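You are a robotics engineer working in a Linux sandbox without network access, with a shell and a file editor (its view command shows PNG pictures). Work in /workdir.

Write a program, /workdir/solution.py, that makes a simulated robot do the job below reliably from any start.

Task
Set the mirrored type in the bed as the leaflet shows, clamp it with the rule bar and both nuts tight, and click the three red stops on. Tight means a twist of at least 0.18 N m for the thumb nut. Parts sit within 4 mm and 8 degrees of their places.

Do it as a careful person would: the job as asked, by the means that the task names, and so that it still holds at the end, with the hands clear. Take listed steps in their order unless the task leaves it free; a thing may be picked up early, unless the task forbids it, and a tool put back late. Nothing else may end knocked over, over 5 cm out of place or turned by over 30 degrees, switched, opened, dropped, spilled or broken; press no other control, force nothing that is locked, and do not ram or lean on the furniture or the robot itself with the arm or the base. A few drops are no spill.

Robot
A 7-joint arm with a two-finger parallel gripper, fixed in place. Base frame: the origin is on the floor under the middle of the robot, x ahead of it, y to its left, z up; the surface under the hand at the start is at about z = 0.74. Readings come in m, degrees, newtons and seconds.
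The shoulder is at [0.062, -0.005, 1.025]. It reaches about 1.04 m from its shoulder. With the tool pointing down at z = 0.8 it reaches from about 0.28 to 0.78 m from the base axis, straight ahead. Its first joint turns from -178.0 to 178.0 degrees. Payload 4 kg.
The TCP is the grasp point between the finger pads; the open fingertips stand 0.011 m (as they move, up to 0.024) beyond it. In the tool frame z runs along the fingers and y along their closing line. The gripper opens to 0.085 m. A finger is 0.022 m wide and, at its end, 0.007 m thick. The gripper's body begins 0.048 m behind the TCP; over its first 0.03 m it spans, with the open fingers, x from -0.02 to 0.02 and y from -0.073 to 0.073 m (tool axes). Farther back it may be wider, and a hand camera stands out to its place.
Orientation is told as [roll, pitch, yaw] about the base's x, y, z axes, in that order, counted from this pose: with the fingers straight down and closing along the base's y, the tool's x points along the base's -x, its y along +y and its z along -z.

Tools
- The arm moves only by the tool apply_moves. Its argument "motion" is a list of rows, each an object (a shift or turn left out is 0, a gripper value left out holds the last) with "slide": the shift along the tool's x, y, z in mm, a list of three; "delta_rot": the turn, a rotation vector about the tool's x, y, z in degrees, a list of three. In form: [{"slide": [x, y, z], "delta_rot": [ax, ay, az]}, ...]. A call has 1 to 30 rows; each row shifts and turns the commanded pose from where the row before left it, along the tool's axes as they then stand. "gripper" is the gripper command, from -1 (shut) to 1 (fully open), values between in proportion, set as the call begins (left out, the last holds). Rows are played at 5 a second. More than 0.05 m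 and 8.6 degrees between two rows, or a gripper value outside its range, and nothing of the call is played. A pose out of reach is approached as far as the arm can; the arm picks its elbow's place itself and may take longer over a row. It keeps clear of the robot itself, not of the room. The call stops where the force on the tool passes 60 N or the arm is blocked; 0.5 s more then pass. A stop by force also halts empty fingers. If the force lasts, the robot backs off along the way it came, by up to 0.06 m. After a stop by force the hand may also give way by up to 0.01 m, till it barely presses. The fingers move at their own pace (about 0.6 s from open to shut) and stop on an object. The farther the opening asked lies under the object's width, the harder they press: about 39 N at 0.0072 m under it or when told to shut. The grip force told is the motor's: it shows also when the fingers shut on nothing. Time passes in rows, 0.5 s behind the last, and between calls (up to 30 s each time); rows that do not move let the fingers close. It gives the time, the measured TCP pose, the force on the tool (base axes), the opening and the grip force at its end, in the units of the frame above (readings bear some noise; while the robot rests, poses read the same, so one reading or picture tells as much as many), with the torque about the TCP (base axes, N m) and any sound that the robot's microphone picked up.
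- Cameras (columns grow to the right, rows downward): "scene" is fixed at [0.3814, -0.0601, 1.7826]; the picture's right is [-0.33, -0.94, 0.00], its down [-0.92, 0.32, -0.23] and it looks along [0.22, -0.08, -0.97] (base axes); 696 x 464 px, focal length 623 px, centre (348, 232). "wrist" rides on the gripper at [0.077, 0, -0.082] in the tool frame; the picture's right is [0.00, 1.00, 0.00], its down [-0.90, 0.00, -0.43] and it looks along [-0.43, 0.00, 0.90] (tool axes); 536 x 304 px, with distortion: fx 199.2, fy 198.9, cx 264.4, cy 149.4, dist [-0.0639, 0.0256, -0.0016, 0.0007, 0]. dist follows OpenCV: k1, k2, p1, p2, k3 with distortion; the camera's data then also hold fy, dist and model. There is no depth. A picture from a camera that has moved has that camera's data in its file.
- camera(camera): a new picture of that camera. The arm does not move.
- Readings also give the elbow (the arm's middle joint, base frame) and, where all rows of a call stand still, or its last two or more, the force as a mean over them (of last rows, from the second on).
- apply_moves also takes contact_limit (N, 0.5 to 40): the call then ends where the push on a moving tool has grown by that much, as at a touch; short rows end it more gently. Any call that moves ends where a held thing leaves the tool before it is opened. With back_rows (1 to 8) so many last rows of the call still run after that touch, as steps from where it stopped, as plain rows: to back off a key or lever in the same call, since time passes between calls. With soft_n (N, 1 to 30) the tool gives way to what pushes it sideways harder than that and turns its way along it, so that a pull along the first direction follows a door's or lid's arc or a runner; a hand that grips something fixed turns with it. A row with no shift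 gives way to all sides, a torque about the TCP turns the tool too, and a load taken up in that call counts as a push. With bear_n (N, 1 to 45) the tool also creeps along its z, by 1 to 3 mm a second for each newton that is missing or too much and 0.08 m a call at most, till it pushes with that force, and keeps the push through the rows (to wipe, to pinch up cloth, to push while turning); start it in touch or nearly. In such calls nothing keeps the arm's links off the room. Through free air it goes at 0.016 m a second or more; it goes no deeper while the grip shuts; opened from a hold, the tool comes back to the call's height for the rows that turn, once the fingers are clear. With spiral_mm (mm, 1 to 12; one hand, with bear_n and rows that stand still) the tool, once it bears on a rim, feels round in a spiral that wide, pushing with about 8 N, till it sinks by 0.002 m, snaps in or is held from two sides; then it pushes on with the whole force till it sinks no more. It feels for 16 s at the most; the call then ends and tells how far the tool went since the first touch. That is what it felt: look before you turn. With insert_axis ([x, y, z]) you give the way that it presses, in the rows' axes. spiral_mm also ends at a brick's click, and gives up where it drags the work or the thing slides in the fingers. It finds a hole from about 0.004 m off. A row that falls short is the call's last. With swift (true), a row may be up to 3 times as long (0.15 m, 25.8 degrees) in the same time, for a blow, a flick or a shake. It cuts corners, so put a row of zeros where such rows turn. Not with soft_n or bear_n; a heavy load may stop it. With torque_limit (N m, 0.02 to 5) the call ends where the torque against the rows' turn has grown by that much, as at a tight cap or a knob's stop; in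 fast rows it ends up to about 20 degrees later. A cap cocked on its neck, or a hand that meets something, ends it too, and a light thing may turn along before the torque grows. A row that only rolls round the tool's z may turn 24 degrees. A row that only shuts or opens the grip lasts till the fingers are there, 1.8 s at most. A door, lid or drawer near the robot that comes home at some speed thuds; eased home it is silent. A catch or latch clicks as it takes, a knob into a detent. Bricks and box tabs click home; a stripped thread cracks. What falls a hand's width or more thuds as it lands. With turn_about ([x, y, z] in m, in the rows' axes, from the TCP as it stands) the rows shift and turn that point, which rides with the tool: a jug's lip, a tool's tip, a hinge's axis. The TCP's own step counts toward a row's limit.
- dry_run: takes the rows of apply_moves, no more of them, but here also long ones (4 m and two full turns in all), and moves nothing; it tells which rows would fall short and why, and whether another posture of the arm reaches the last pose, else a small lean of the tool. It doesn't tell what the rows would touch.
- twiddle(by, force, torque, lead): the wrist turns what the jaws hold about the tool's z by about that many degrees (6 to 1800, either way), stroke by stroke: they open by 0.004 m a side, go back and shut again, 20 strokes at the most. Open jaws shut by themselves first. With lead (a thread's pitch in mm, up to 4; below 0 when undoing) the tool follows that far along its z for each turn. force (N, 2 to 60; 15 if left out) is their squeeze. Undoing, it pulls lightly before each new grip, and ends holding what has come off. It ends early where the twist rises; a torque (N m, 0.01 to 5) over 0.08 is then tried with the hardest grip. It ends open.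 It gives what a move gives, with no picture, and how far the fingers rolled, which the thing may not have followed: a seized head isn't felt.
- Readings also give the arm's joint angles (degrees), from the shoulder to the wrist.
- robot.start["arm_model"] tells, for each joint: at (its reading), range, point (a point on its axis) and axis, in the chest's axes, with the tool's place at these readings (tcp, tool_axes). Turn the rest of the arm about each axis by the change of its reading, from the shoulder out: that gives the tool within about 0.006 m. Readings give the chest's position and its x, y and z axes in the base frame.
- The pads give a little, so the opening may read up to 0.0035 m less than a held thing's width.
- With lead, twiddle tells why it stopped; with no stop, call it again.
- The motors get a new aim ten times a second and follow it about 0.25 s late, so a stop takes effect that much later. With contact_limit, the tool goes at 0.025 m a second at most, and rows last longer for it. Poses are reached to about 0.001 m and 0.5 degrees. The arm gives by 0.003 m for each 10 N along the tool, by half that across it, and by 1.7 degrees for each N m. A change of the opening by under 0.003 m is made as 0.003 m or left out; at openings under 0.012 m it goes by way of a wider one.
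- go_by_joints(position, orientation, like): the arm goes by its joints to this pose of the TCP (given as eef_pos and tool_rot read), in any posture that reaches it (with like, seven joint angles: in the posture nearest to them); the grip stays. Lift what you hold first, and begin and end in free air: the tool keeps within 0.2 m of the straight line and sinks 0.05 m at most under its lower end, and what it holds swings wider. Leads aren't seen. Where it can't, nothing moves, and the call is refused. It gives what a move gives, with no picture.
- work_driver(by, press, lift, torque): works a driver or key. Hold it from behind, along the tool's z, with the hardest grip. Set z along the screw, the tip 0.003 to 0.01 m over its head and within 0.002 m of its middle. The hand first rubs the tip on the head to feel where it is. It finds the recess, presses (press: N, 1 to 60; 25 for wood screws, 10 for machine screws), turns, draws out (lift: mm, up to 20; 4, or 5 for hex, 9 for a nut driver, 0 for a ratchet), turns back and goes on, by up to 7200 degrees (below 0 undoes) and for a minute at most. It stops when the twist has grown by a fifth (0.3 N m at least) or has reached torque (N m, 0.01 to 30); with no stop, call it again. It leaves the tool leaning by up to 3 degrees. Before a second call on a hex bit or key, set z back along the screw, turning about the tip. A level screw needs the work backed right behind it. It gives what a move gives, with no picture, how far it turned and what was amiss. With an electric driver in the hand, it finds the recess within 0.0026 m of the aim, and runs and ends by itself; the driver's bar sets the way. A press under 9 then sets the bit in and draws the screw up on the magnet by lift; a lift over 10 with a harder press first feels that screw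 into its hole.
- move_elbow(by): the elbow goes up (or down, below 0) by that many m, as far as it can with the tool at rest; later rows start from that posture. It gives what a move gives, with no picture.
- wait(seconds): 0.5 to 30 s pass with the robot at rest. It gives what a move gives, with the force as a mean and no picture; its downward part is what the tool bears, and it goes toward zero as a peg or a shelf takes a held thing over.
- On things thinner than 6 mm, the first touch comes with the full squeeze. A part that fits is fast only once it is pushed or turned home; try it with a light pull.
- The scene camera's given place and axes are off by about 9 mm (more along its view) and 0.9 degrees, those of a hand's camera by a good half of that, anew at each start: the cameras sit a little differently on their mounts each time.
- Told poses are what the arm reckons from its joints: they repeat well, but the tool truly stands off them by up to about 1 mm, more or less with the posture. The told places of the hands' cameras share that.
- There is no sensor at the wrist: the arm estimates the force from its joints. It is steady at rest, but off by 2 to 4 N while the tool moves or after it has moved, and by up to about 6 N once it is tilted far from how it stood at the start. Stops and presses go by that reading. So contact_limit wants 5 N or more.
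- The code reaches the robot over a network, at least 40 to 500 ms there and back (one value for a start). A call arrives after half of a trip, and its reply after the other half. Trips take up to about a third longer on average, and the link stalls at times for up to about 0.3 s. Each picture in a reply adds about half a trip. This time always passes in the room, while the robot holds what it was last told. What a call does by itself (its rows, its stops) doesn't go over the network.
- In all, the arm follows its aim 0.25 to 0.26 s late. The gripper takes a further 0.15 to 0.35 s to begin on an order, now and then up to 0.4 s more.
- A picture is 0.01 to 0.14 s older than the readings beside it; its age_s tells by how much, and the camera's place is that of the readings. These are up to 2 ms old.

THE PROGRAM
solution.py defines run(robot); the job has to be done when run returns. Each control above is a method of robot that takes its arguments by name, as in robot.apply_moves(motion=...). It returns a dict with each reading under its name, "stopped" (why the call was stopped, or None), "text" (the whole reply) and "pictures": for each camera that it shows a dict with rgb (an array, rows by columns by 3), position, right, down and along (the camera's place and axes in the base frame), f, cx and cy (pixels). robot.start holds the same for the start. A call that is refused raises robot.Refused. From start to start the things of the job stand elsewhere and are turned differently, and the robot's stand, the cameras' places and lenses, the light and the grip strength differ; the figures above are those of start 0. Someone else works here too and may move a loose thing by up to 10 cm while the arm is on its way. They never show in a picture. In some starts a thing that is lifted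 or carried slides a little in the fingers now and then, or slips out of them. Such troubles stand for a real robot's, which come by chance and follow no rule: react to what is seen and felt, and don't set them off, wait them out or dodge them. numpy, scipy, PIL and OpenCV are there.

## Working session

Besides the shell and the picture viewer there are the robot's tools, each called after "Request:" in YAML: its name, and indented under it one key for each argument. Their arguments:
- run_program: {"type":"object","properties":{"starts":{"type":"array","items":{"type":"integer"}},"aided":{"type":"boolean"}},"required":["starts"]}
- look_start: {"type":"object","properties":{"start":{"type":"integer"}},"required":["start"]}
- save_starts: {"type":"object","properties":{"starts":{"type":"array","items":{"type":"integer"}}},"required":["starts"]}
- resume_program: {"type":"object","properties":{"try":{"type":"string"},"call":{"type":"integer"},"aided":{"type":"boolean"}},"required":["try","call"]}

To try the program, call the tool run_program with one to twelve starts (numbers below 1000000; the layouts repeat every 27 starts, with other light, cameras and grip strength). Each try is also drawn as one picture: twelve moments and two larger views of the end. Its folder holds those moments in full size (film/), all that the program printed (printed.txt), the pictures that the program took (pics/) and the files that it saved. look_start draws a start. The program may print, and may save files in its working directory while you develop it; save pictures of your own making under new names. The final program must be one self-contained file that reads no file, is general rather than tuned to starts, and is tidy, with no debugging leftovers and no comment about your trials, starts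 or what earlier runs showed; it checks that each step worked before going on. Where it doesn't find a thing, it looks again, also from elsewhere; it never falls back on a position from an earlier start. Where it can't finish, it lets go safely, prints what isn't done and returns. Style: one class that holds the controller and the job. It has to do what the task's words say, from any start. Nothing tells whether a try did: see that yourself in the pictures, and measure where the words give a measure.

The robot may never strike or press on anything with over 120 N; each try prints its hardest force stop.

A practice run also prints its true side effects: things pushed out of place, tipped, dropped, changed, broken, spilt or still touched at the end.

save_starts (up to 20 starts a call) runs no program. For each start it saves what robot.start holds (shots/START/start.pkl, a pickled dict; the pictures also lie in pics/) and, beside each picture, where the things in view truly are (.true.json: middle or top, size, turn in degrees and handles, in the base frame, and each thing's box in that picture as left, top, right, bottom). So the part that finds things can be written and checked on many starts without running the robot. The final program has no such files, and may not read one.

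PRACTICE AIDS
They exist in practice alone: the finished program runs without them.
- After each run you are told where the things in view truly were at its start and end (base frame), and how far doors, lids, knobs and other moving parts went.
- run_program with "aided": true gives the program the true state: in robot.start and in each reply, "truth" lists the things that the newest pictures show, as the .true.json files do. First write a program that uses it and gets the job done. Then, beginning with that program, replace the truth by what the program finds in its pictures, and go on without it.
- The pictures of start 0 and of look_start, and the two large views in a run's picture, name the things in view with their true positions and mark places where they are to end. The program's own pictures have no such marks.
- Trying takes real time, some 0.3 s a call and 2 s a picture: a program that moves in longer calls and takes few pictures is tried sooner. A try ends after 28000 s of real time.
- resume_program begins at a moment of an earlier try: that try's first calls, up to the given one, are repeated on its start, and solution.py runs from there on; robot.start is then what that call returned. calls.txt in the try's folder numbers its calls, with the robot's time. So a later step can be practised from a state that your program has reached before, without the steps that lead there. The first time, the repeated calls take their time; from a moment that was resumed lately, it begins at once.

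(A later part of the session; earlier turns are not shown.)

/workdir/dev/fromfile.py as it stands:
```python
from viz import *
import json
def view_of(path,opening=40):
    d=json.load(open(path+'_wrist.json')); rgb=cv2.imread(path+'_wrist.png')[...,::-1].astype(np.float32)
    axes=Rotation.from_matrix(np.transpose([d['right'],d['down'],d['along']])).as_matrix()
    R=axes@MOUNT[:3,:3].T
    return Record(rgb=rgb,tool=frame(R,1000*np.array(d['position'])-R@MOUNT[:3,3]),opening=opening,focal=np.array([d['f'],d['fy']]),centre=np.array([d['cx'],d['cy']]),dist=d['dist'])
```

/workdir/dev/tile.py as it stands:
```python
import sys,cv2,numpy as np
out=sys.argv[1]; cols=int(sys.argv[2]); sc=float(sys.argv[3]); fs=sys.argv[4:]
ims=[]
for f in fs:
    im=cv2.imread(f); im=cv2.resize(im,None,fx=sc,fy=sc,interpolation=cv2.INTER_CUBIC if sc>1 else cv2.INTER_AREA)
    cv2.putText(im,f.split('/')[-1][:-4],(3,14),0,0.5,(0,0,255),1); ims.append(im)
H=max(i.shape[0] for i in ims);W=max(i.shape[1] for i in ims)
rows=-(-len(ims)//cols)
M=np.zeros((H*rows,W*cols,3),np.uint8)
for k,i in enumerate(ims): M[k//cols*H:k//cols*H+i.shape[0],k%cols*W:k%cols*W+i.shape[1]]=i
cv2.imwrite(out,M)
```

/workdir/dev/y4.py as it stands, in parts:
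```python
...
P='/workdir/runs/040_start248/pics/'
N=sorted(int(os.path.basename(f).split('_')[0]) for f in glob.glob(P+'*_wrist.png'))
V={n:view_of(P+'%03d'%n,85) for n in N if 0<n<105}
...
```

Request:
run_program:
  starts: [248,257,258,259,260,261,262,263,264,265,266,267]

```text
start 248: the program ran to its end; ended at 1382 s after 694 calls; force stops 0; side effects: none; picture: runs/042_start248/film.png
truly, at the start (base frame, m): type bed middle [0.581, 0.186, 0.764], turned 161.0 degrees; letter n block middle [0.567, 0.522, 0.752], turned -119.0 degrees; letter i block middle [0.67, 0.519, 0.752], turned -62.0 degrees; letter g block middle [0.647, 0.023, 0.761], turned -70.0 degrees; letter h block middle [0.699, 0.344, 0.761], turned 30.0 degrees; letter t block middle [0.631, 0.38, 0.761], turned 145.0 degrees; star block middle [0.791, 0.334, 0.757], turned -72.0 degrees; letter o block middle [0.498, 0.341, 0.758], turned 126.0 degrees; letter w block middle [0.693, 0.42, 0.761], turned 168.0 degrees; letter l block middle [0.564, 0.454, 0.761], turned -3.0 degrees; moon block middle [0.509, 0.396, 0.761], turned -125.0 degrees; brass rule bar middle [0.751, 0.175, 0.766], turned -90.0 degrees; thumb nut middle [0.516, 0.014, 0.754], turned -5.0 degrees; thumb nut middle [0.598, -0.118, 0.754], turned 86.0 degrees; lay stop middle [0.703, -0.054, 0.756], turned 140.0 degrees; lay stop middle [0.488, -0.088, 0.747], turned -175.0 degrees
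truly, at the end (base frame, m): type bed middle [0.582, 0.187, 0.764], turned 161.0 degrees; letter n block middle [0.529, 0.167, 0.768], turned 161.0 degrees; letter i block middle [0.547, 0.161, 0.768], turned 161.0 degrees; letter g block middle [0.565, 0.155, 0.768], turned 161.0 degrees; letter h block middle [0.588, 0.147, 0.769], turned 161.0 degrees; letter t block middle [0.61, 0.139, 0.769], turned 161.0 degrees; star block middle [0.548, 0.237, 0.768], turned 161.0 degrees; letter o block middle [0.568, 0.23, 0.768], turned -19.0 degrees; letter w block middle [0.597, 0.22, 0.768], turned 161.0 degrees; letter l block middle [0.622, 0.211, 0.769], turned 161.0 degrees; moon block middle [0.638, 0.205, 0.769], turned 160.0 degrees; brass rule bar middle [0.582, 0.186, 0.771], turned 161.0 degrees; thumb nut middle [0.495, 0.218, 0.773], turned -43.0 degrees; thumb nut middle [0.668, 0.157, 0.773], turned -160.0 degrees; lay stop middle [0.639, 0.243, 0.772], turned -117.0 degrees; lay stop middle [0.637, 0.11, 0.772], turned -120.0 degrees
The type is set and clamped, and the stops are on.

start 257: the program ran to its end; ended at 1646 s after 759 calls; force stops 0; side effects: none; picture: runs/042_start257/film.png
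truly, at the start (base frame, m): type bed middle [0.492, 0.134, 0.764], turned 178.0 degrees; letter n block middle [0.594, 0.459, 0.761], turned 149.0 degrees; letter i block middle [0.586, 0.523, 0.752], turned -159.0 degrees; letter g block middle [0.667, -0.169, 0.755], turned -132.0 degrees; letter h block middle [0.547, 0.381, 0.761], turned -34.0 degrees; letter t block middle [0.48, 0.4, 0.761], turned -23.0 degrees; star block middle [0.782, 0.349, 0.752], turned 159.0 degrees; letter o block middle [0.525, 0.271, 0.761], turned 96.0 degrees; letter w block middle [0.687, 0.484, 0.761], turned 7.0 degrees; letter l block middle [0.642, 0.332, 0.761], turned 15.0 degrees; moon block middle [0.506, 0.521, 0.747], turned 100.0 degrees; brass rule bar middle [0.747, -0.002, 0.755], turned 75.0 degrees; thumb nut middle [0.546, -0.041, 0.754], turned -168.0 degrees; thumb nut middle [0.549, -0.155, 0.75], turned -103.0 degrees; lay stop middle [0.553, -0.081, 0.756], turned 95.0 degrees; lay stop middle [0.615, -0.172, 0.747], turned 163.0 degrees
truly, at the end (base frame, m): type bed middle [0.492, 0.135, 0.764], turned 177.0 degrees; letter n block middle [0.447, 0.101, 0.768], turned -3.0 degrees; letter i block middle [0.466, 0.1, 0.768], turned -3.0 degrees; letter g block middle [0.485, 0.1, 0.768], turned 177.0 degrees; letter h block middle [0.509, 0.098, 0.769], turned -3.0 degrees; letter t block middle [0.533, 0.097, 0.769], turned 177.0 degrees; star block middle [0.446, 0.173, 0.768], turned 177.0 degrees; letter o block middle [0.467, 0.172, 0.768], turned -3.0 degrees; letter w block middle [0.498, 0.171, 0.768], turned 177.0 degrees; letter l block middle [0.524, 0.169, 0.769], turned 177.0 degrees; moon block middle [0.541, 0.168, 0.769], turned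 178.0 degrees; brass rule bar middle [0.492, 0.134, 0.771], turned -3.0 degrees; thumb nut middle [0.584, 0.13, 0.773], turned 5.0 degrees; thumb nut middle [0.4, 0.14, 0.773], turned -125.0 degrees; lay stop middle [0.567, 0.076, 0.772], turned 155.0 degrees; lay stop middle [0.46, 0.209, 0.772], turned -120.0 degrees
The type is set and clamped, and the stops are on.

start 258: the program ran to its end; ended at 1506 s after 737 calls; force stops 0; side effects: none; picture: runs/042_start258/film.png
truly, at the start (base frame, m): type bed middle [0.517, 0.113, 0.764], turned -16.0 degrees; letter n block middle [0.651, 0.312, 0.761], turned 15.0 degrees; letter i block middle [0.601, 0.388, 0.761], turned -180.0 degrees; letter g block middle [0.54, -0.055, 0.761], turned -70.0 degrees; letter h block middle [0.727, 0.345, 0.761], turned -62.0 degrees; letter t block middle [0.575, 0.475, 0.751], turned -92.0 degrees; star block middle [0.751, 0.242, 0.752], turned -125.0 degrees; letter o block middle [0.483, 0.308, 0.761], turned 80.0 degrees; letter w block middle [0.699, 0.466, 0.756], turned -99.0 degrees; letter l block middle [0.632, 0.399, 0.761], turned -174.0 degrees; moon block middle [0.581, 0.325, 0.761], turned -84.0 degrees; brass rule bar middle [0.696, 0.069, 0.766], turned 91.0 degrees; thumb nut middle [0.57, -0.129, 0.754], turned -2.0 degrees; thumb nut middle [0.664, -0.161, 0.754], turned 144.0 degrees; lay stop middle [0.51, -0.179, 0.756], turned 147.0 degrees; lay stop middle [0.661, -0.215, 0.747], turned 87.0 degrees
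truly, at the end (base frame, m): type bed middle [0.518, 0.114, 0.764], turned -16.0 degrees; letter n block middle [0.57, 0.137, 0.768], turned -16.0 degrees; letter i block middle [0.551, 0.142, 0.768], turned 164.0 degrees; letter g block middle [0.533, 0.147, 0.768], turned -16.0 degrees; letter h block middle [0.51, 0.153, 0.769], turned 164.0 degrees; letter t block middle [0.487, 0.16, 0.769], turned -16.0 degrees; star block middle [0.555, 0.066, 0.768], turned -16.0 degrees; letter o block middle [0.534, 0.072, 0.768], turned -16.0 degrees; letter w block middle [0.505, 0.08, 0.768], turned -16.0 degrees; letter l block middle [0.479, 0.088, 0.769], turned -16.0 degrees; moon block middle [0.463, 0.092, 0.769], turned -16.0 degrees; brass rule bar middle [0.519, 0.114, 0.771], turned 164.0 degrees; thumb nut middle [0.607, 0.088, 0.773], turned -49.0 degrees; thumb nut middle [0.43, 0.139, 0.773], turned 62.0 degrees; lay stop middle [0.533, 0.034, 0.772], turned 89.0 degrees; lay stop middle [0.459, 0.188, 0.772], turned -32.0 degrees
The type is set and clamped, and the stops are on.

start 259: the program ran to its end; ended at 1509 s after 746 calls; force stops 0; side effects: none; picture: runs/042_start259/film.png
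truly, at the start (base frame, m): type bed middle [0.512, 0.125, 0.764], turned 179.0 degrees; letter n block middle [0.659, 0.249, 0.761], turned -2.0 degrees; letter i block middle [0.664, 0.188, 0.761], turned -19.0 degrees; letter g block middle [0.563, -0.133, 0.761], turned -10.0 degrees; letter h block middle [0.494, 0.422, 0.752], turned -47.0 degrees; letter t block middle [0.705, 0.315, 0.761], turned -60.0 degrees; star block middle [0.72, 0.233, 0.761], turned 55.0 degrees; letter o block middle [0.743, 0.37, 0.756], turned 172.0 degrees; letter w block middle [0.672, 0.417, 0.756], turned -156.0 degrees; letter l block middle [0.586, 0.424, 0.752], turned -167.0 degrees; moon block middle [0.479, 0.305, 0.761], turned -99.0 degrees; brass rule bar middle [0.703, -0.023, 0.764], turned -74.0 degrees; thumb nut middle [0.614, -0.041, 0.754], turned -80.0 degrees; thumb nut middle [0.587, -0.239, 0.754], turned 102.0 degrees; lay stop middle [0.603, 0.003, 0.756], turned -129.0 degrees; lay stop middle [0.715, -0.158, 0.756], turned -163.0 degrees
truly, at the end (base frame, m): type bed middle [0.512, 0.125, 0.764], turned 178.0 degrees; letter n block middle [0.468, 0.09, 0.768], turned -2.0 degrees; letter i block middle [0.488, 0.09, 0.768], turned -2.0 degrees; letter g block middle [0.506, 0.089, 0.768], turned 178.0 degrees; letter h block middle [0.531, 0.089, 0.768], turned 179.0 degrees; letter t block middle [0.554, 0.089, 0.769], turned 178.0 degrees; star block middle [0.465, 0.162, 0.768], turned 178.0 degrees; letter o block middle [0.487, 0.162, 0.768], turned -2.0 degrees; letter w block middle [0.517, 0.161, 0.768], turned 179.0 degrees; letter l block middle [0.544, 0.16, 0.769], turned 178.0 degrees; moon block middle [0.56, 0.16, 0.769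], turned 179.0 degrees; brass rule bar middle [0.513, 0.125, 0.771], turned -2.0 degrees; thumb nut middle [0.42, 0.128, 0.773], turned 57.0 degrees; thumb nut middle [0.604, 0.123, 0.773], turned 173.0 degrees; lay stop middle [0.589, 0.068, 0.772], turned 155.0 degrees; lay stop middle [0.478, 0.198, 0.772], turned -102.0 degrees
The type is set and clamped, and the stops are on.

start 260: the program ran to its end; ended at 852 s after 535 calls; force stops 0; side effects: none; picture: runs/042_start260/film.png
truly, at the start (base frame, m): type bed middle [0.459, 0.124, 0.764], turned -39.0 degrees; letter n block middle [0.745, 0.371, 0.756], turned -9.0 degrees; letter i block middle [0.555, 0.468, 0.752], turned 106.0 degrees; letter g block middle [0.673, -0.189, 0.761], turned 159.0 degrees; letter h block middle [0.647, 0.223, 0.761], turned -171.0 degrees; letter t block middle [0.61, 0.357, 0.761], turned -37.0 degrees; star block middle [0.762, 0.283, 0.752], turned 70.0 degrees; letter o block middle [0.677, 0.349, 0.761], turned -2.0 degrees; letter w block middle [0.714, 0.458, 0.757], turned 173.0 degrees; letter l block middle [0.644, 0.274, 0.761], turned 97.0 degrees; moon block middle [0.529, 0.313, 0.761], turned 104.0 degrees; brass rule bar middle [0.719, 0.06, 0.766], turned -80.0 degrees; thumb nut middle [0.581, -0.072, 0.754], turned 152.0 degrees; thumb nut middle [0.586, -0.211, 0.745], turned 26.0 degrees; lay stop middle [0.563, -0.128, 0.756], turned -156.0 degrees; lay stop middle [0.502, -0.17, 0.756], turned -101.0 degrees
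truly, at the end (base frame, m): type bed middle [0.459, 0.124, 0.764], turned -39.0 degrees; letter n block middle [0.516, 0.125, 0.769], turned 141.0 degrees; letter i block middle [0.5, 0.136, 0.769], turned 141.0 degrees; star block middle [0.762, 0.283, 0.752], turned 70.0 degrees; letter o block middle [0.677, 0.349, 0.761], turned -2.0 degrees; letter w block middle [0.714, 0.458, 0.757], turned 174.0 degrees; letter l block middle [0.644, 0.274, 0.761], turned 97.0 degrees; moon block middle [0.529, 0.313, 0.761], turned 104.0 degrees; brass rule bar middle [0.719, 0.059, 0.766], turned -80.0 degrees; thumb nut middle [0.581, -0.072, 0.754], turned 152.0 degrees; thumb nut middle [0.586, -0.211, 0.745], turned 26.0 degrees; lay stop middle [0.563, -0.128, 0.756], turned -156.0 degrees; lay stop middle [0.503, -0.17, 0.756], turned -101.0 degrees; lay stop middle [0.639, 0.019, 0.756], turned -135.0 degrees; grey work board middle [0.593, 0.125, 0.748], turned -90.0 degrees; type leaflet middle [0.904, 0.049, 0.873], turned -92.0 degrees
Stopped: the star could not be taken.
Not done: star not in place, O not in place, W not in place, L not in place, moon not in place, rule bar not in place, first nut not in place, second nut not in place, first stop not in place, second stop not in place, third stop not in place, first nut not fast, second nut not fast, first stop not fast, second stop not fast, third stop not fast

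start 261: the program ran to its end; ended at 1502 s after 765 calls; force stops 0; side effects: none; picture: runs/042_start261/film.png
truly, at the start (base frame, m): type bed middle [0.541, 0.115, 0.764], turned 84.0 degrees; letter n block middle [0.545, 0.392, 0.761], turned -29.0 degrees; letter i block middle [0.51, 0.467, 0.752], turned 84.0 degrees; letter g block middle [0.578, -0.165, 0.761], turned 135.0 degrees; letter h block middle [0.759, 0.428, 0.752], turned -13.0 degrees; letter t block middle [0.473, 0.369, 0.761], turned -80.0 degrees; star block middle [0.711, 0.324, 0.761], turned -110.0 degrees; letter o block middle [0.527, 0.32, 0.761], turned 67.0 degrees; letter w block middle [0.678, 0.405, 0.761], turned -90.0 degrees; letter l block middle [0.592, 0.472, 0.752], turned 161.0 degrees; moon block middle [0.618, 0.396, 0.761], turned 63.0 degrees; brass rule bar middle [0.701, 0.125, 0.766], turned -90.0 degrees; thumb nut middle [0.587, -0.036, 0.754], turned -176.0 degrees; thumb nut middle [0.461, -0.088, 0.754], turned 89.0 degrees; lay stop middle [0.42, -0.051, 0.747], turned -11.0 degrees; lay stop middle [0.644, -0.045, 0.756], turned 71.0 degrees
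truly, at the end (base frame, m): type bed middle [0.542, 0.116, 0.764], turned 84.0 degrees; letter n block middle [0.511, 0.163, 0.768], turned -97.0 degrees; letter i block middle [0.508, 0.144, 0.768], turned -97.0 degrees; letter g block middle [0.506, 0.125, 0.768], turned 83.0 degrees; letter h block middle [0.503, 0.101, 0.769], turned 84.0 degrees; letter t block middle [0.501, 0.077, 0.769], turned 84.0 degrees; star block middle [0.583, 0.16, 0.768], turned 83.0 degrees; letter o block middle [0.58, 0.138, 0.768], turned -97.0 degrees; letter w block middle [0.577, 0.108, 0.769], turned 83.0 degrees; letter l block middle [0.573, 0.082, 0.769], turned 84.0 degrees; moon block middle [0.572, 0.065, 0.769], turned 83.0 degrees; brass rule bar middle [0.541, 0.116, 0.771], turned -97.0 degrees; thumb nut middle [0.531, 0.025, 0.773], turned 174.0 degrees; thumb nut middle [0.552, 0.207, 0.773], turned 116.0 degrees; lay stop middle [0.617, 0.144, 0.772], turned -47.0 degrees; lay stop middle [0.478, 0.045, 0.772], turned 82.0 degrees
The type is set and clamped, and the stops are on.

start 262: the program ran to its end; ended at 1726 s after 759 calls; force stops 0; side effects: none; picture: runs/042_start262/film.png
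truly, at the start (base frame, m): type bed middle [0.553, 0.075, 0.764], turned -90.0 degrees; letter n block middle [0.643, 0.422, 0.752], turned 94.0 degrees; letter i block middle [0.558, 0.424, 0.752], turned 60.0 degrees; letter g block middle [0.695, -0.266, 0.752], turned -81.0 degrees; letter h block middle [0.708, 0.308, 0.761], turned 81.0 degrees; letter t block middle [0.534, 0.245, 0.761], turned -45.0 degrees; star block middle [0.752, 0.237, 0.748], turned -32.0 degrees; letter o block middle [0.533, 0.374, 0.761], turned 101.0 degrees; letter w block middle [0.65, 0.287, 0.761], turned 8.0 degrees; letter l block middle [0.592, 0.284, 0.761], turned 41.0 degrees; moon block middle [0.447, 0.336, 0.758], turned -99.0 degrees; brass rule bar middle [0.756, 0.079, 0.749], turned -92.0 degrees; thumb nut middle [0.66, -0.193, 0.754], turned -41.0 degrees; thumb nut middle [0.642, -0.137, 0.754], turned 115.0 degrees; lay stop middle [0.52, -0.273, 0.747], turned 82.0 degrees; lay stop middle [0.629, -0.267, 0.747], turned 175.0 degrees
truly, at the end (base frame, m): type bed middle [0.554, 0.075, 0.764], turned -90.0 degrees; letter n block middle [0.59, 0.032, 0.768], turned -90.0 degrees; letter i block middle [0.59, 0.051, 0.768], turned 90.0 degrees; letter g block middle [0.59, 0.07, 0.768], turned -90.0 degrees; letter h block middle [0.59, 0.095, 0.769], turned -90.0 degrees; letter t block middle [0.59, 0.119, 0.769], turned -90.0 degrees; star block middle [0.518, 0.027, 0.768], turned -90.0 degrees; letter o block middle [0.518, 0.048, 0.768], turned 90.0 degrees; letter w block middle [0.518, 0.079, 0.768], turned -90.0 degrees; letter l block middle [0.518, 0.105, 0.769], turned -90.0 degrees; moon block middle [0.518, 0.122, 0.769], turned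 -90.0 degrees; brass rule bar middle [0.555, 0.075, 0.771], turned 90.0 degrees; thumb nut middle [0.554, 0.167, 0.773], turned 9.0 degrees; thumb nut middle [0.554, -0.017, 0.773], turned 152.0 degrees; lay stop middle [0.482, 0.111, 0.772], turned 1.0 degrees; lay stop middle [0.482, 0.039, 0.772], turned 0.0 degrees
The type is set and clamped, and the stops are on.

start 263: the program ran to its end; ended at 1516 s after 720 calls; force stops 0; side effects: none; picture: runs/042_start263/film.png
truly, at the start (base frame, m): type bed middle [0.553, 0.025, 0.764], turned -90.0 degrees; letter n block middle [0.668, 0.361, 0.757], turned 12.0 degrees; letter i block middle [0.46, 0.214, 0.761], turned -158.0 degrees; letter g block middle [0.464, -0.188, 0.761], turned 80.0 degrees; letter h block middle [0.665, 0.213, 0.761], turned 31.0 degrees; letter t block middle [0.493, 0.351, 0.759], turned 149.0 degrees; star block middle [0.774, 0.139, 0.752], turned 110.0 degrees; letter o block middle [0.604, 0.271, 0.761], turned -139.0 degrees; letter w block middle [0.678, 0.305, 0.761], turned -90.0 degrees; letter l block middle [0.576, 0.374, 0.752], turned -146.0 degrees; moon block middle [0.52, 0.219, 0.761], turned -115.0 degrees; brass rule bar middle [0.765, -0.094, 0.749], turned -100.0 degrees; thumb nut middle [0.637, -0.318, 0.745], turned 82.0 degrees; thumb nut middle [0.545, -0.315, 0.745], turned 43.0 degrees; lay stop middle [0.676, -0.322, 0.747], turned 12.0 degrees; lay stop middle [0.667, -0.15, 0.756], turned 174.0 degrees
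truly, at the end (base frame, m): type bed middle [0.553, 0.025, 0.764], turned -90.0 degrees; letter n block middle [0.589, -0.019, 0.768], turned -90.0 degrees; letter i block middle [0.589, 0.001, 0.768], turned -90.0 degrees; letter g block middle [0.589, 0.019, 0.768], turned -90.0 degrees; letter h block middle [0.589, 0.044, 0.769], turned -90.0 degrees; letter t block middle [0.589, 0.068, 0.769], turned -90.0 degrees; star block middle [0.518, -0.023, 0.768], turned -90.0 degrees; letter o block middle [0.517, -0.002, 0.768], turned -90.0 degrees; letter w block middle [0.518, 0.029, 0.768], turned -90.0 degrees; letter l block middle [0.518, 0.055, 0.769], turned -90.0 degrees; moon block middle [0.518, 0.072, 0.769], turned -90.0 degrees; brass rule bar middle [0.554, 0.025, 0.771], turned -90.0 degrees; thumb nut middle [0.553, -0.067, 0.773], turned 126.0 degrees; thumb nut middle [0.554, 0.117, 0.773], turned 179.0 degrees; lay stop middle [0.609, 0.102, 0.772], turned -146.0 degrees; lay stop middle [0.481, 0.061, 0.772], turned -34.0 degrees
The type is set and clamped, and the stops are on.

start 264: the program ran to its end; ended at 1586 s after 812 calls; force stops 0; side effects: none; picture: runs/042_start264/film.png
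truly, at the start (base frame, m): type bed middle [0.603, -0.125, 0.764], turned -90.0 degrees; letter n block middle [0.727, 0.096, 0.761], turned 76.0 degrees; letter i block middle [0.53, 0.112, 0.761], turned 93.0 degrees; letter g block middle [0.566, -0.474, 0.752], turned 64.0 degrees; letter h block middle [0.792, 0.201, 0.752], turned 5.0 degrees; letter t block middle [0.552, 0.221, 0.752], turned -50.0 degrees; star block middle [0.824, 0.025, 0.752], turned -115.0 degrees; letter o block middle [0.599, 0.04, 0.761], turned 154.0 degrees; letter w block middle [0.7, 0.159, 0.761], turned 145.0 degrees; letter l block middle [0.62, 0.175, 0.761], turned -6.0 degrees; moon block middle [0.492, 0.026, 0.747], turned 5.0 degrees; brass rule bar middle [0.768, -0.164, 0.766], turned -92.0 degrees; thumb nut middle [0.681, -0.28, 0.754], turned -71.0 degrees; thumb nut middle [0.689, -0.451, 0.752], turned 70.0 degrees; lay stop middle [0.616, -0.462, 0.747], turned -35.0 degrees; lay stop middle [0.638, -0.271, 0.756], turned -124.0 degrees
truly, at the end (base frame, m): type bed middle [0.604, -0.126, 0.764], turned -90.0 degrees; letter n block middle [0.64, -0.169, 0.768], turned 90.0 degrees; letter i block middle [0.639, -0.149, 0.768], turned 90.0 degrees; letter g block middle [0.64, -0.131, 0.768], turned -90.0 degrees; letter h block middle [0.64, -0.106, 0.768], turned -90.0 degrees; letter t block middle [0.64, -0.083, 0.769], turned -90.0 degrees; star block middle [0.568, -0.173, 0.768], turned -90.0 degrees; letter o block middle [0.568, -0.152, 0.768], turned -90.0 degrees; letter w block middle [0.568, -0.121, 0.768], turned -90.0 degrees; letter l block middle [0.568, -0.095, 0.769], turned -90.0 degrees; moon block middle [0.568, -0.078, 0.769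], turned -90.0 degrees; brass rule bar middle [0.604, -0.126, 0.771], turned -90.0 degrees; thumb nut middle [0.604, -0.034, 0.773], turned -172.0 degrees; thumb nut middle [0.603, -0.218, 0.773], turned -31.0 degrees; lay stop middle [0.659, -0.048, 0.772], turned -159.0 degrees; lay stop middle [0.532, -0.089, 0.772], turned -31.0 degrees
The type is set and clamped, and the stops are on.

start 265: the program ran to its end; ended at 1677 s after 898 calls; force stops 0; side effects: none; picture: runs/042_start265/film.png
truly, at the start (base frame, m): type bed middle [0.553, 0.225, 0.764], turned -90.0 degrees; letter n block middle [0.574, 0.564, 0.757], turned 124.0 degrees; letter i block middle [0.452, 0.44, 0.759], turned 91.0 degrees; letter g block middle [0.614, 0.074, 0.761], turned 101.0 degrees; letter h block middle [0.65, 0.417, 0.761], turned -143.0 degrees; letter t block middle [0.431, 0.381, 0.751], turned -9.0 degrees; star block middle [0.786, 0.445, 0.752], turned 57.0 degrees; letter o block middle [0.502, 0.498, 0.761], turned -151.0 degrees; letter w block middle [0.713, 0.517, 0.761], turned 129.0 degrees; letter l block middle [0.495, 0.574, 0.749], turned -36.0 degrees; moon block middle [0.59, 0.449, 0.761], turned -48.0 degrees; brass rule bar middle [0.701, 0.225, 0.766], turned -90.0 degrees; thumb nut middle [0.556, -0.01, 0.754], turned -94.0 degrees; thumb nut middle [0.537, -0.085, 0.754], turned 157.0 degrees; lay stop middle [0.668, -0.019, 0.756], turned -119.0 degrees; lay stop middle [0.488, -0.065, 0.756], turned 133.0 degrees
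truly, at the end (base frame, m): type bed middle [0.554, 0.225, 0.764], turned -90.0 degrees; letter n block middle [0.589, 0.182, 0.768], turned 90.0 degrees; letter i block middle [0.59, 0.201, 0.768], turned 90.0 degrees; letter g block middle [0.59, 0.22, 0.768], turned -90.0 degrees; letter h block middle [0.59, 0.244, 0.769], turned 90.0 degrees; letter t block middle [0.589, 0.268, 0.769], turned -90.0 degrees; star block middle [0.518, 0.177, 0.768], turned -90.0 degrees; letter o block middle [0.518, 0.199, 0.768], turned 90.0 degrees; letter w block middle [0.518, 0.229, 0.769], turned -90.0 degrees; letter l block middle [0.518, 0.256, 0.769], turned -90.0 degrees; moon block middle [0.518, 0.272, 0.769], turned -90.0 degrees; brass rule bar middle [0.554, 0.225, 0.771], turned 90.0 degrees; thumb nut middle [0.553, 0.133, 0.773], turned -64.0 degrees; thumb nut middle [0.554, 0.317, 0.773], turned -47.0 degrees; lay stop middle [0.482, 0.261, 0.772], turned 118.0 degrees; lay stop middle [0.609, 0.303, 0.772], turned -115.0 degrees
The type is set and clamped, and the stops are on.

start 266: the program ran to its end; ended at 1543 s after 746 calls; force stops 0; side effects: none; picture: runs/042_start266/film.png
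truly, at the start (base frame, m): type bed middle [0.57, -0.028, 0.764], turned -86.0 degrees; letter n block middle [0.679, 0.255, 0.761], turned 161.0 degrees; letter i block middle [0.717, 0.326, 0.761], turned -11.0 degrees; letter g block middle [0.561, -0.231, 0.761], turned 16.0 degrees; letter h block middle [0.551, 0.219, 0.759], turned -94.0 degrees; letter t block middle [0.676, 0.182, 0.761], turned -147.0 degrees; star block middle [0.897, 0.009, 0.752], turned 0.0 degrees; letter o block middle [0.666, 0.361, 0.757], turned -110.0 degrees; letter w block middle [0.717, 0.064, 0.761], turned 89.0 degrees; letter l block middle [0.598, 0.175, 0.761], turned 106.0 degrees; moon block middle [0.808, 0.247, 0.761], turned -36.0 degrees; brass rule bar middle [0.807, 0.037, 0.766], turned 110.0 degrees; thumb nut middle [0.756, -0.186, 0.754], turned -85.0 degrees; thumb nut middle [0.651, -0.186, 0.754], turned -6.0 degrees; lay stop middle [0.694, 0.013, 0.756], turned 164.0 degrees; lay stop middle [0.669, -0.229, 0.756], turned -141.0 degrees
truly, at the end (base frame, m): type bed middle [0.571, -0.028, 0.764], turned -86.0 degrees; letter n block middle [0.61, -0.069, 0.768], turned 94.0 degrees; letter i block middle [0.608, -0.049, 0.768], turned -86.0 degrees; letter g block middle [0.607, -0.031, 0.768], turned -86.0 degrees; letter h block middle [0.605, -0.007, 0.769], turned -86.0 degrees; letter t block middle [0.603, 0.017, 0.769], turned -86.0 degrees; star block middle [0.539, -0.079, 0.768], turned -86.0 degrees; letter o block middle [0.537, -0.057, 0.768], turned 94.0 degrees; letter w block middle [0.535, -0.027, 0.768], turned -86.0 degrees; letter l block middle [0.533, 0.0, 0.769], turned -86.0 degrees; moon block middle [0.531, 0.017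, 0.769], turned -86.0 degrees; brass rule bar middle [0.572, -0.028, 0.771], turned 94.0 degrees; thumb nut middle [0.577, -0.12, 0.773], turned -93.0 degrees; thumb nut middle [0.564, 0.063, 0.773], turned 17.0 degrees; lay stop middle [0.502, -0.069, 0.772], turned -170.0 degrees; lay stop middle [0.496, 0.002, 0.772], turned -34.0 degrees
The type is set and clamped, and the stops are on.

start 267: the program ran to its end; ended at 1809 s after 804 calls; force stops 0; side effects: none; picture: runs/042_start267/film.png
truly, at the start (base frame, m): type bed middle [0.553, -0.075, 0.764], turned -90.0 degrees; letter n block middle [0.596, 0.145, 0.761], turned -90.0 degrees; letter i block middle [0.5, 0.159, 0.761], turned 138.0 degrees; letter g block middle [0.638, -0.274, 0.761], turned -25.0 degrees; letter h block middle [0.675, 0.191, 0.761], turned 147.0 degrees; letter t block middle [0.668, 0.077, 0.761], turned -130.0 degrees; star block middle [0.744, 0.123, 0.757], turned 99.0 degrees; letter o block middle [0.513, 0.09, 0.761], turned -90.0 degrees; letter w block middle [0.557, 0.259, 0.758], turned -24.0 degrees; letter l block middle [0.491, 0.222, 0.761], turned 89.0 degrees; moon block middle [0.691, 0.267, 0.751], turned -55.0 degrees; brass rule bar middle [0.712, -0.217, 0.762], turned -79.0 degrees; thumb nut middle [0.452, -0.329, 0.751], turned 49.0 degrees; thumb nut middle [0.581, -0.384, 0.754], turned 36.0 degrees; lay stop middle [0.651, -0.364, 0.756], turned 101.0 degrees; lay stop middle [0.53, -0.312, 0.756], turned -142.0 degrees
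truly, at the end (base frame, m): type bed middle [0.553, -0.076, 0.764], turned -90.0 degrees; letter n block middle [0.589, -0.119, 0.768], turned 90.0 degrees; letter i block middle [0.589, -0.1, 0.768], turned -90.0 degrees; letter g block middle [0.589, -0.081, 0.768], turned -90.0 degrees; letter h block middle [0.589, -0.057, 0.769], turned 90.0 degrees; letter t block middle [0.589, -0.033, 0.769], turned -90.0 degrees; star block middle [0.518, -0.124, 0.768], turned -90.0 degrees; letter o block middle [0.518, -0.102, 0.768], turned -90.0 degrees; letter w block middle [0.518, -0.072, 0.768], turned -90.0 degrees; letter l block middle [0.518, -0.045, 0.769], turned -90.0 degrees; moon block middle [0.518, -0.029, 0.769], turned -90.0 degrees; brass rule bar middle [0.554, -0.077, 0.771], turned -90.0 degrees; thumb nut middle [0.554, 0.016, 0.773], turned -3.0 degrees; thumb nut middle [0.553, -0.168, 0.773], turned 175.0 degrees; lay stop middle [0.609, 0.002, 0.772], turned -113.0 degrees; lay stop middle [0.482, -0.04, 0.772], turned -69.0 degrees
The type is set and clamped, and the stops are on.
```

```bash
cd /workdir; cd runs/042_start260/pics; ls *_wrist.png | sort -n | sed 's/_wrist.png//' | tr '\n' ' '; python /workdir/dev/tile.py /workdir/dev/a.png 4 0.7 $(ls *_wrist.png | sort -n | awk -F_ '$1>265' | head -16); echo; awk '$1>235 && $1<330{printf "%s:%s:%s ", $1,$2,substr($4,1,3)}' ../calls.txt | cut -c1-2500
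```

```text
000 006 010 014 017 021 024 029 034 039 045 048 052 055 058 062 065 068 072 077 080 083 087 090 094 097 100 104 111 121 133 143 157 161 170 184 189 201 204 208 211 214 218 222 234 238 242 245 249 252 256 268 271 275 278 281 284 289 298 310 320 332 337 345 357 361 369 381 385 388 391 396 399 402 406 409 413 417 420 423 427 431 434 438 441 445 450 453 456 460 463 466 471 474 477 481 484 487 492 495 499 503 506 509 514 517 520 524 527 530 534 538 541 545 548 551 555 558 563 567 570 573 577 580 583 
236:345.9:dry 237:349.9:app 238:349.9:cam 239:350.1:dry 240:353.7:app 241:353.7:cam 242:359.2:dry 243:363.1:app 244:363.2:cam 245:363.3:dry 246:366.1:app 247:366.2:cam 248:366.4:dry 249:369.1:app 250:369.2:cam 251:376.8:app 252:376.9:dry 253:380.2:app 254:380.3:cam 255:381.5:app 256:383.3:app 257:384.9:app 258:386.1:app 259:387.3:app 260:387.4:dry 261:392.0:app 262:393.4:mov 263:393.5:cam 264:394.8:app 265:396.2:app 266:397.4:app 267:398.7:app 268:399.9:app 269:401.2:app 270:401.3:dry 271:407.9:app 272:408.8:app 273:411.0:mov 274:411.1:cam 275:412.6:app 276:414.3:app 277:416.0:app 278:417.4:app 279:418.5:app 280:418.6:dry 281:425.2:app 282:426.7:mov 283:426.7:cam 284:427.9:app 285:429.3:app 286:430.3:app 287:431.2:app 288:432.4:app 289:433.8:app 290:435.1:app 291:436.1:app 292:437.3:app 293:438.6:app 294:439.8:app 295:439.9:cam 296:441.1:app 297:441.2:dry 298:444.0:app 299:444.0:cam 300:445.5:app 301:447.3:app 302:448.9:app 303:450.1:app 304:451.3:app 305:451.4:dry 306:454.9:app 307:455.0:cam 308:456.2:app 309:457.7:app 310:458.7:app 311:459.9:app 312:461.3:app 313:462.6:app 314:463.6:app 315:465.1:app 316:466.4:app 317:467.6:app 318:467.7:cam 319:468.8:app 320:468.9:dry 321:471.7:app 322:471.7:cam 323:473.2:app 324:474.9:app 325:476.6:app 326:478.0:app 327:479.1:app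 328:479.2:dry 329:482.8:app 
```

View /workdir/dev/a.png

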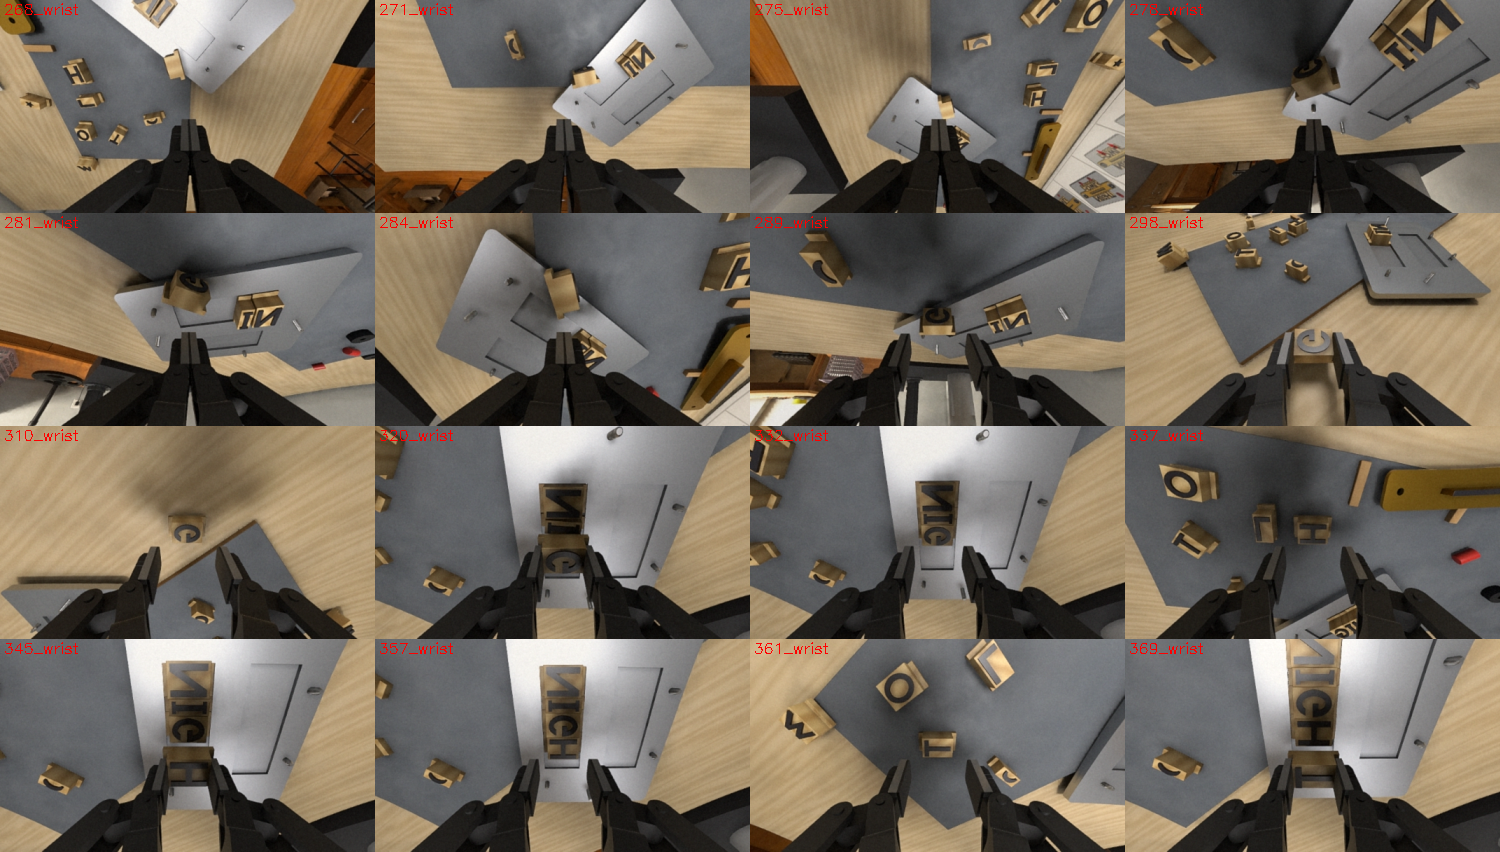

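```bash
cd /workdir; ls runs | tail -15; cat runs/042_start260/printed.txt | tail -20; ls runs/042_start260/pics | grep png | tr '\n' ' '; cat dev/y4.py
```

```text
040_start254
040_start255
040_start256
042_start248
042_start257
042_start258
042_start259
042_start260
042_start261
042_start262
042_start263
042_start264
042_start265
042_start266
042_start267
Stopped: the star could not be taken.
Not done: star not in place, O not in place, W not in place, L not in place, moon not in place, rule bar not in place, first nut not in place, second nut not in place, first stop not in place, second stop not in place, third stop not in place, first nut not fast, second nut not fast, first stop not fast, second stop not fast, third stop not fast
000_scene.png 000_wrist.png 006_wrist.png 010_wrist.png 014_wrist.png 017_wrist.png 021_wrist.png 024_wrist.png 029_wrist.png 034_wrist.png 039_wrist.png 045_wrist.png 048_wrist.png 052_wrist.png 055_wrist.png 058_wrist.png 062_wrist.png 065_wrist.png 068_wrist.png 072_wrist.png 077_wrist.png 080_wrist.png 083_wrist.png 087_wrist.png 090_wrist.png 094_wrist.png 097_wrist.png 100_wrist.png 104_wrist.png 111_wrist.png 121_wrist.png 133_wrist.png 143_wrist.png 157_wrist.png 161_wrist.png 170_wrist.png 184_wrist.png 189_wrist.png 201_wrist.png 204_wrist.png 208_wrist.png 211_wrist.png 214_wrist.png 218_wrist.png 222_wrist.png 234_wrist.png 238_wrist.png 242_wrist.png 245_wrist.png 249_wrist.png 252_wrist.png 256_wrist.png 268_wrist.png 271_wrist.png 275_wrist.png 278_wrist.png 281_wrist.png 284_wrist.png 289_wrist.png 298_wrist.png 310_wrist.png 320_wrist.png 332_wrist.png 337_wrist.png 345_wrist.png 357_wrist.png 361_wrist.png 369_wrist.png 381_wrist.png 385_wrist.png 388_wrist.png 391_wrist.png 396_wrist.png 399_wrist.png 402_wrist.png 406_wrist.png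 409_wrist.png 413_wrist.png 417_wrist.png 420_wrist.png 423_wrist.png 427_wrist.png 431_wrist.png 434_wrist.png 438_wrist.png 441_wrist.png 445_wrist.png 450_wrist.png 453_wrist.png 456_wrist.png 460_wrist.png 463_wrist.png 466_wrist.png 471_wrist.png 474_wrist.png 477_wrist.png 481_wrist.png 484_wrist.png 487_wrist.png 492_wrist.png 495_wrist.png 499_wrist.png 503_wrist.png 506_wrist.png 509_wrist.png 514_wrist.png 517_wrist.png 520_wrist.png 524_wrist.png 527_wrist.png 530_wrist.png 534_wrist.png 538_wrist.png 541_wrist.png 545_wrist.png 548_wrist.png 551_wrist.png 555_wrist.png 558_wrist.png 563_wrist.png 567_wrist.png 570_wrist.png 573_wrist.png 577_wrist.png 580_wrist.png 583_wrist.png from fromfile import *
import glob,os,viz
viz.Fake.start=pickle.load(open('/workdir/shots/248/start.pkl','rb'))
P='/workdir/runs/040_start248/pics/'
N=sorted(int(os.path.basename(f).split('_')[0]) for f in glob.glob(P+'*_wrist.png'))
V={n:view_of(P+'%03d'%n,85) for n in N if 0<n<105}
dbg.QUIET=True
t=offline(); print(t.shoulder,t.links)
t.bed.pose=shift(581,186,761)@turn(Z,161); t.board.pose=shift(643,175,749); t.walls.pose=t.board.pose.copy()
cal=iter([[V[n]] for n in (13,16,20,23,28,33,38)])
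t.look_at=lambda *a,**k: next(cal)
print(t.calibrate(),step_of(t.bed.pose))
sweep=[V[n] for n in N if 44<=n<=101]
print(t.find_surroundings([V[5],V[9]]+sweep),step_of(t.board.pose),step_of(t.leaflet.pose))
t.look_at=lambda *a,**k: []
t.take_stock(sweep, t.board.pose[:3, 3] + (45, 0, 0), (300, 520))
pickle.dump(state(t),open('s248.pkl','wb'))
from mc import scene,solve
t,p,seat=scene(state(t),7); print(p.name,solve(t,p,seat),p.pose[:3,3],t.holds(p,True))
for s in t.free_spots(p,p.form.rests[:1],6): print(s[0,:3,3],np.hypot(*s[0,:2,3]))
```

```bash
cd /workdir; wc -l dev/src/*.py
```

```text
  340 dev/src/a_shapes.py
   68 dev/src/b_vision.py
  225 dev/src/c_arm.py
  128 dev/src/d_see.py
  304 dev/src/e_find.py
  318 dev/src/f_hand.py
  313 dev/src/g_job.py
 1696 total
```

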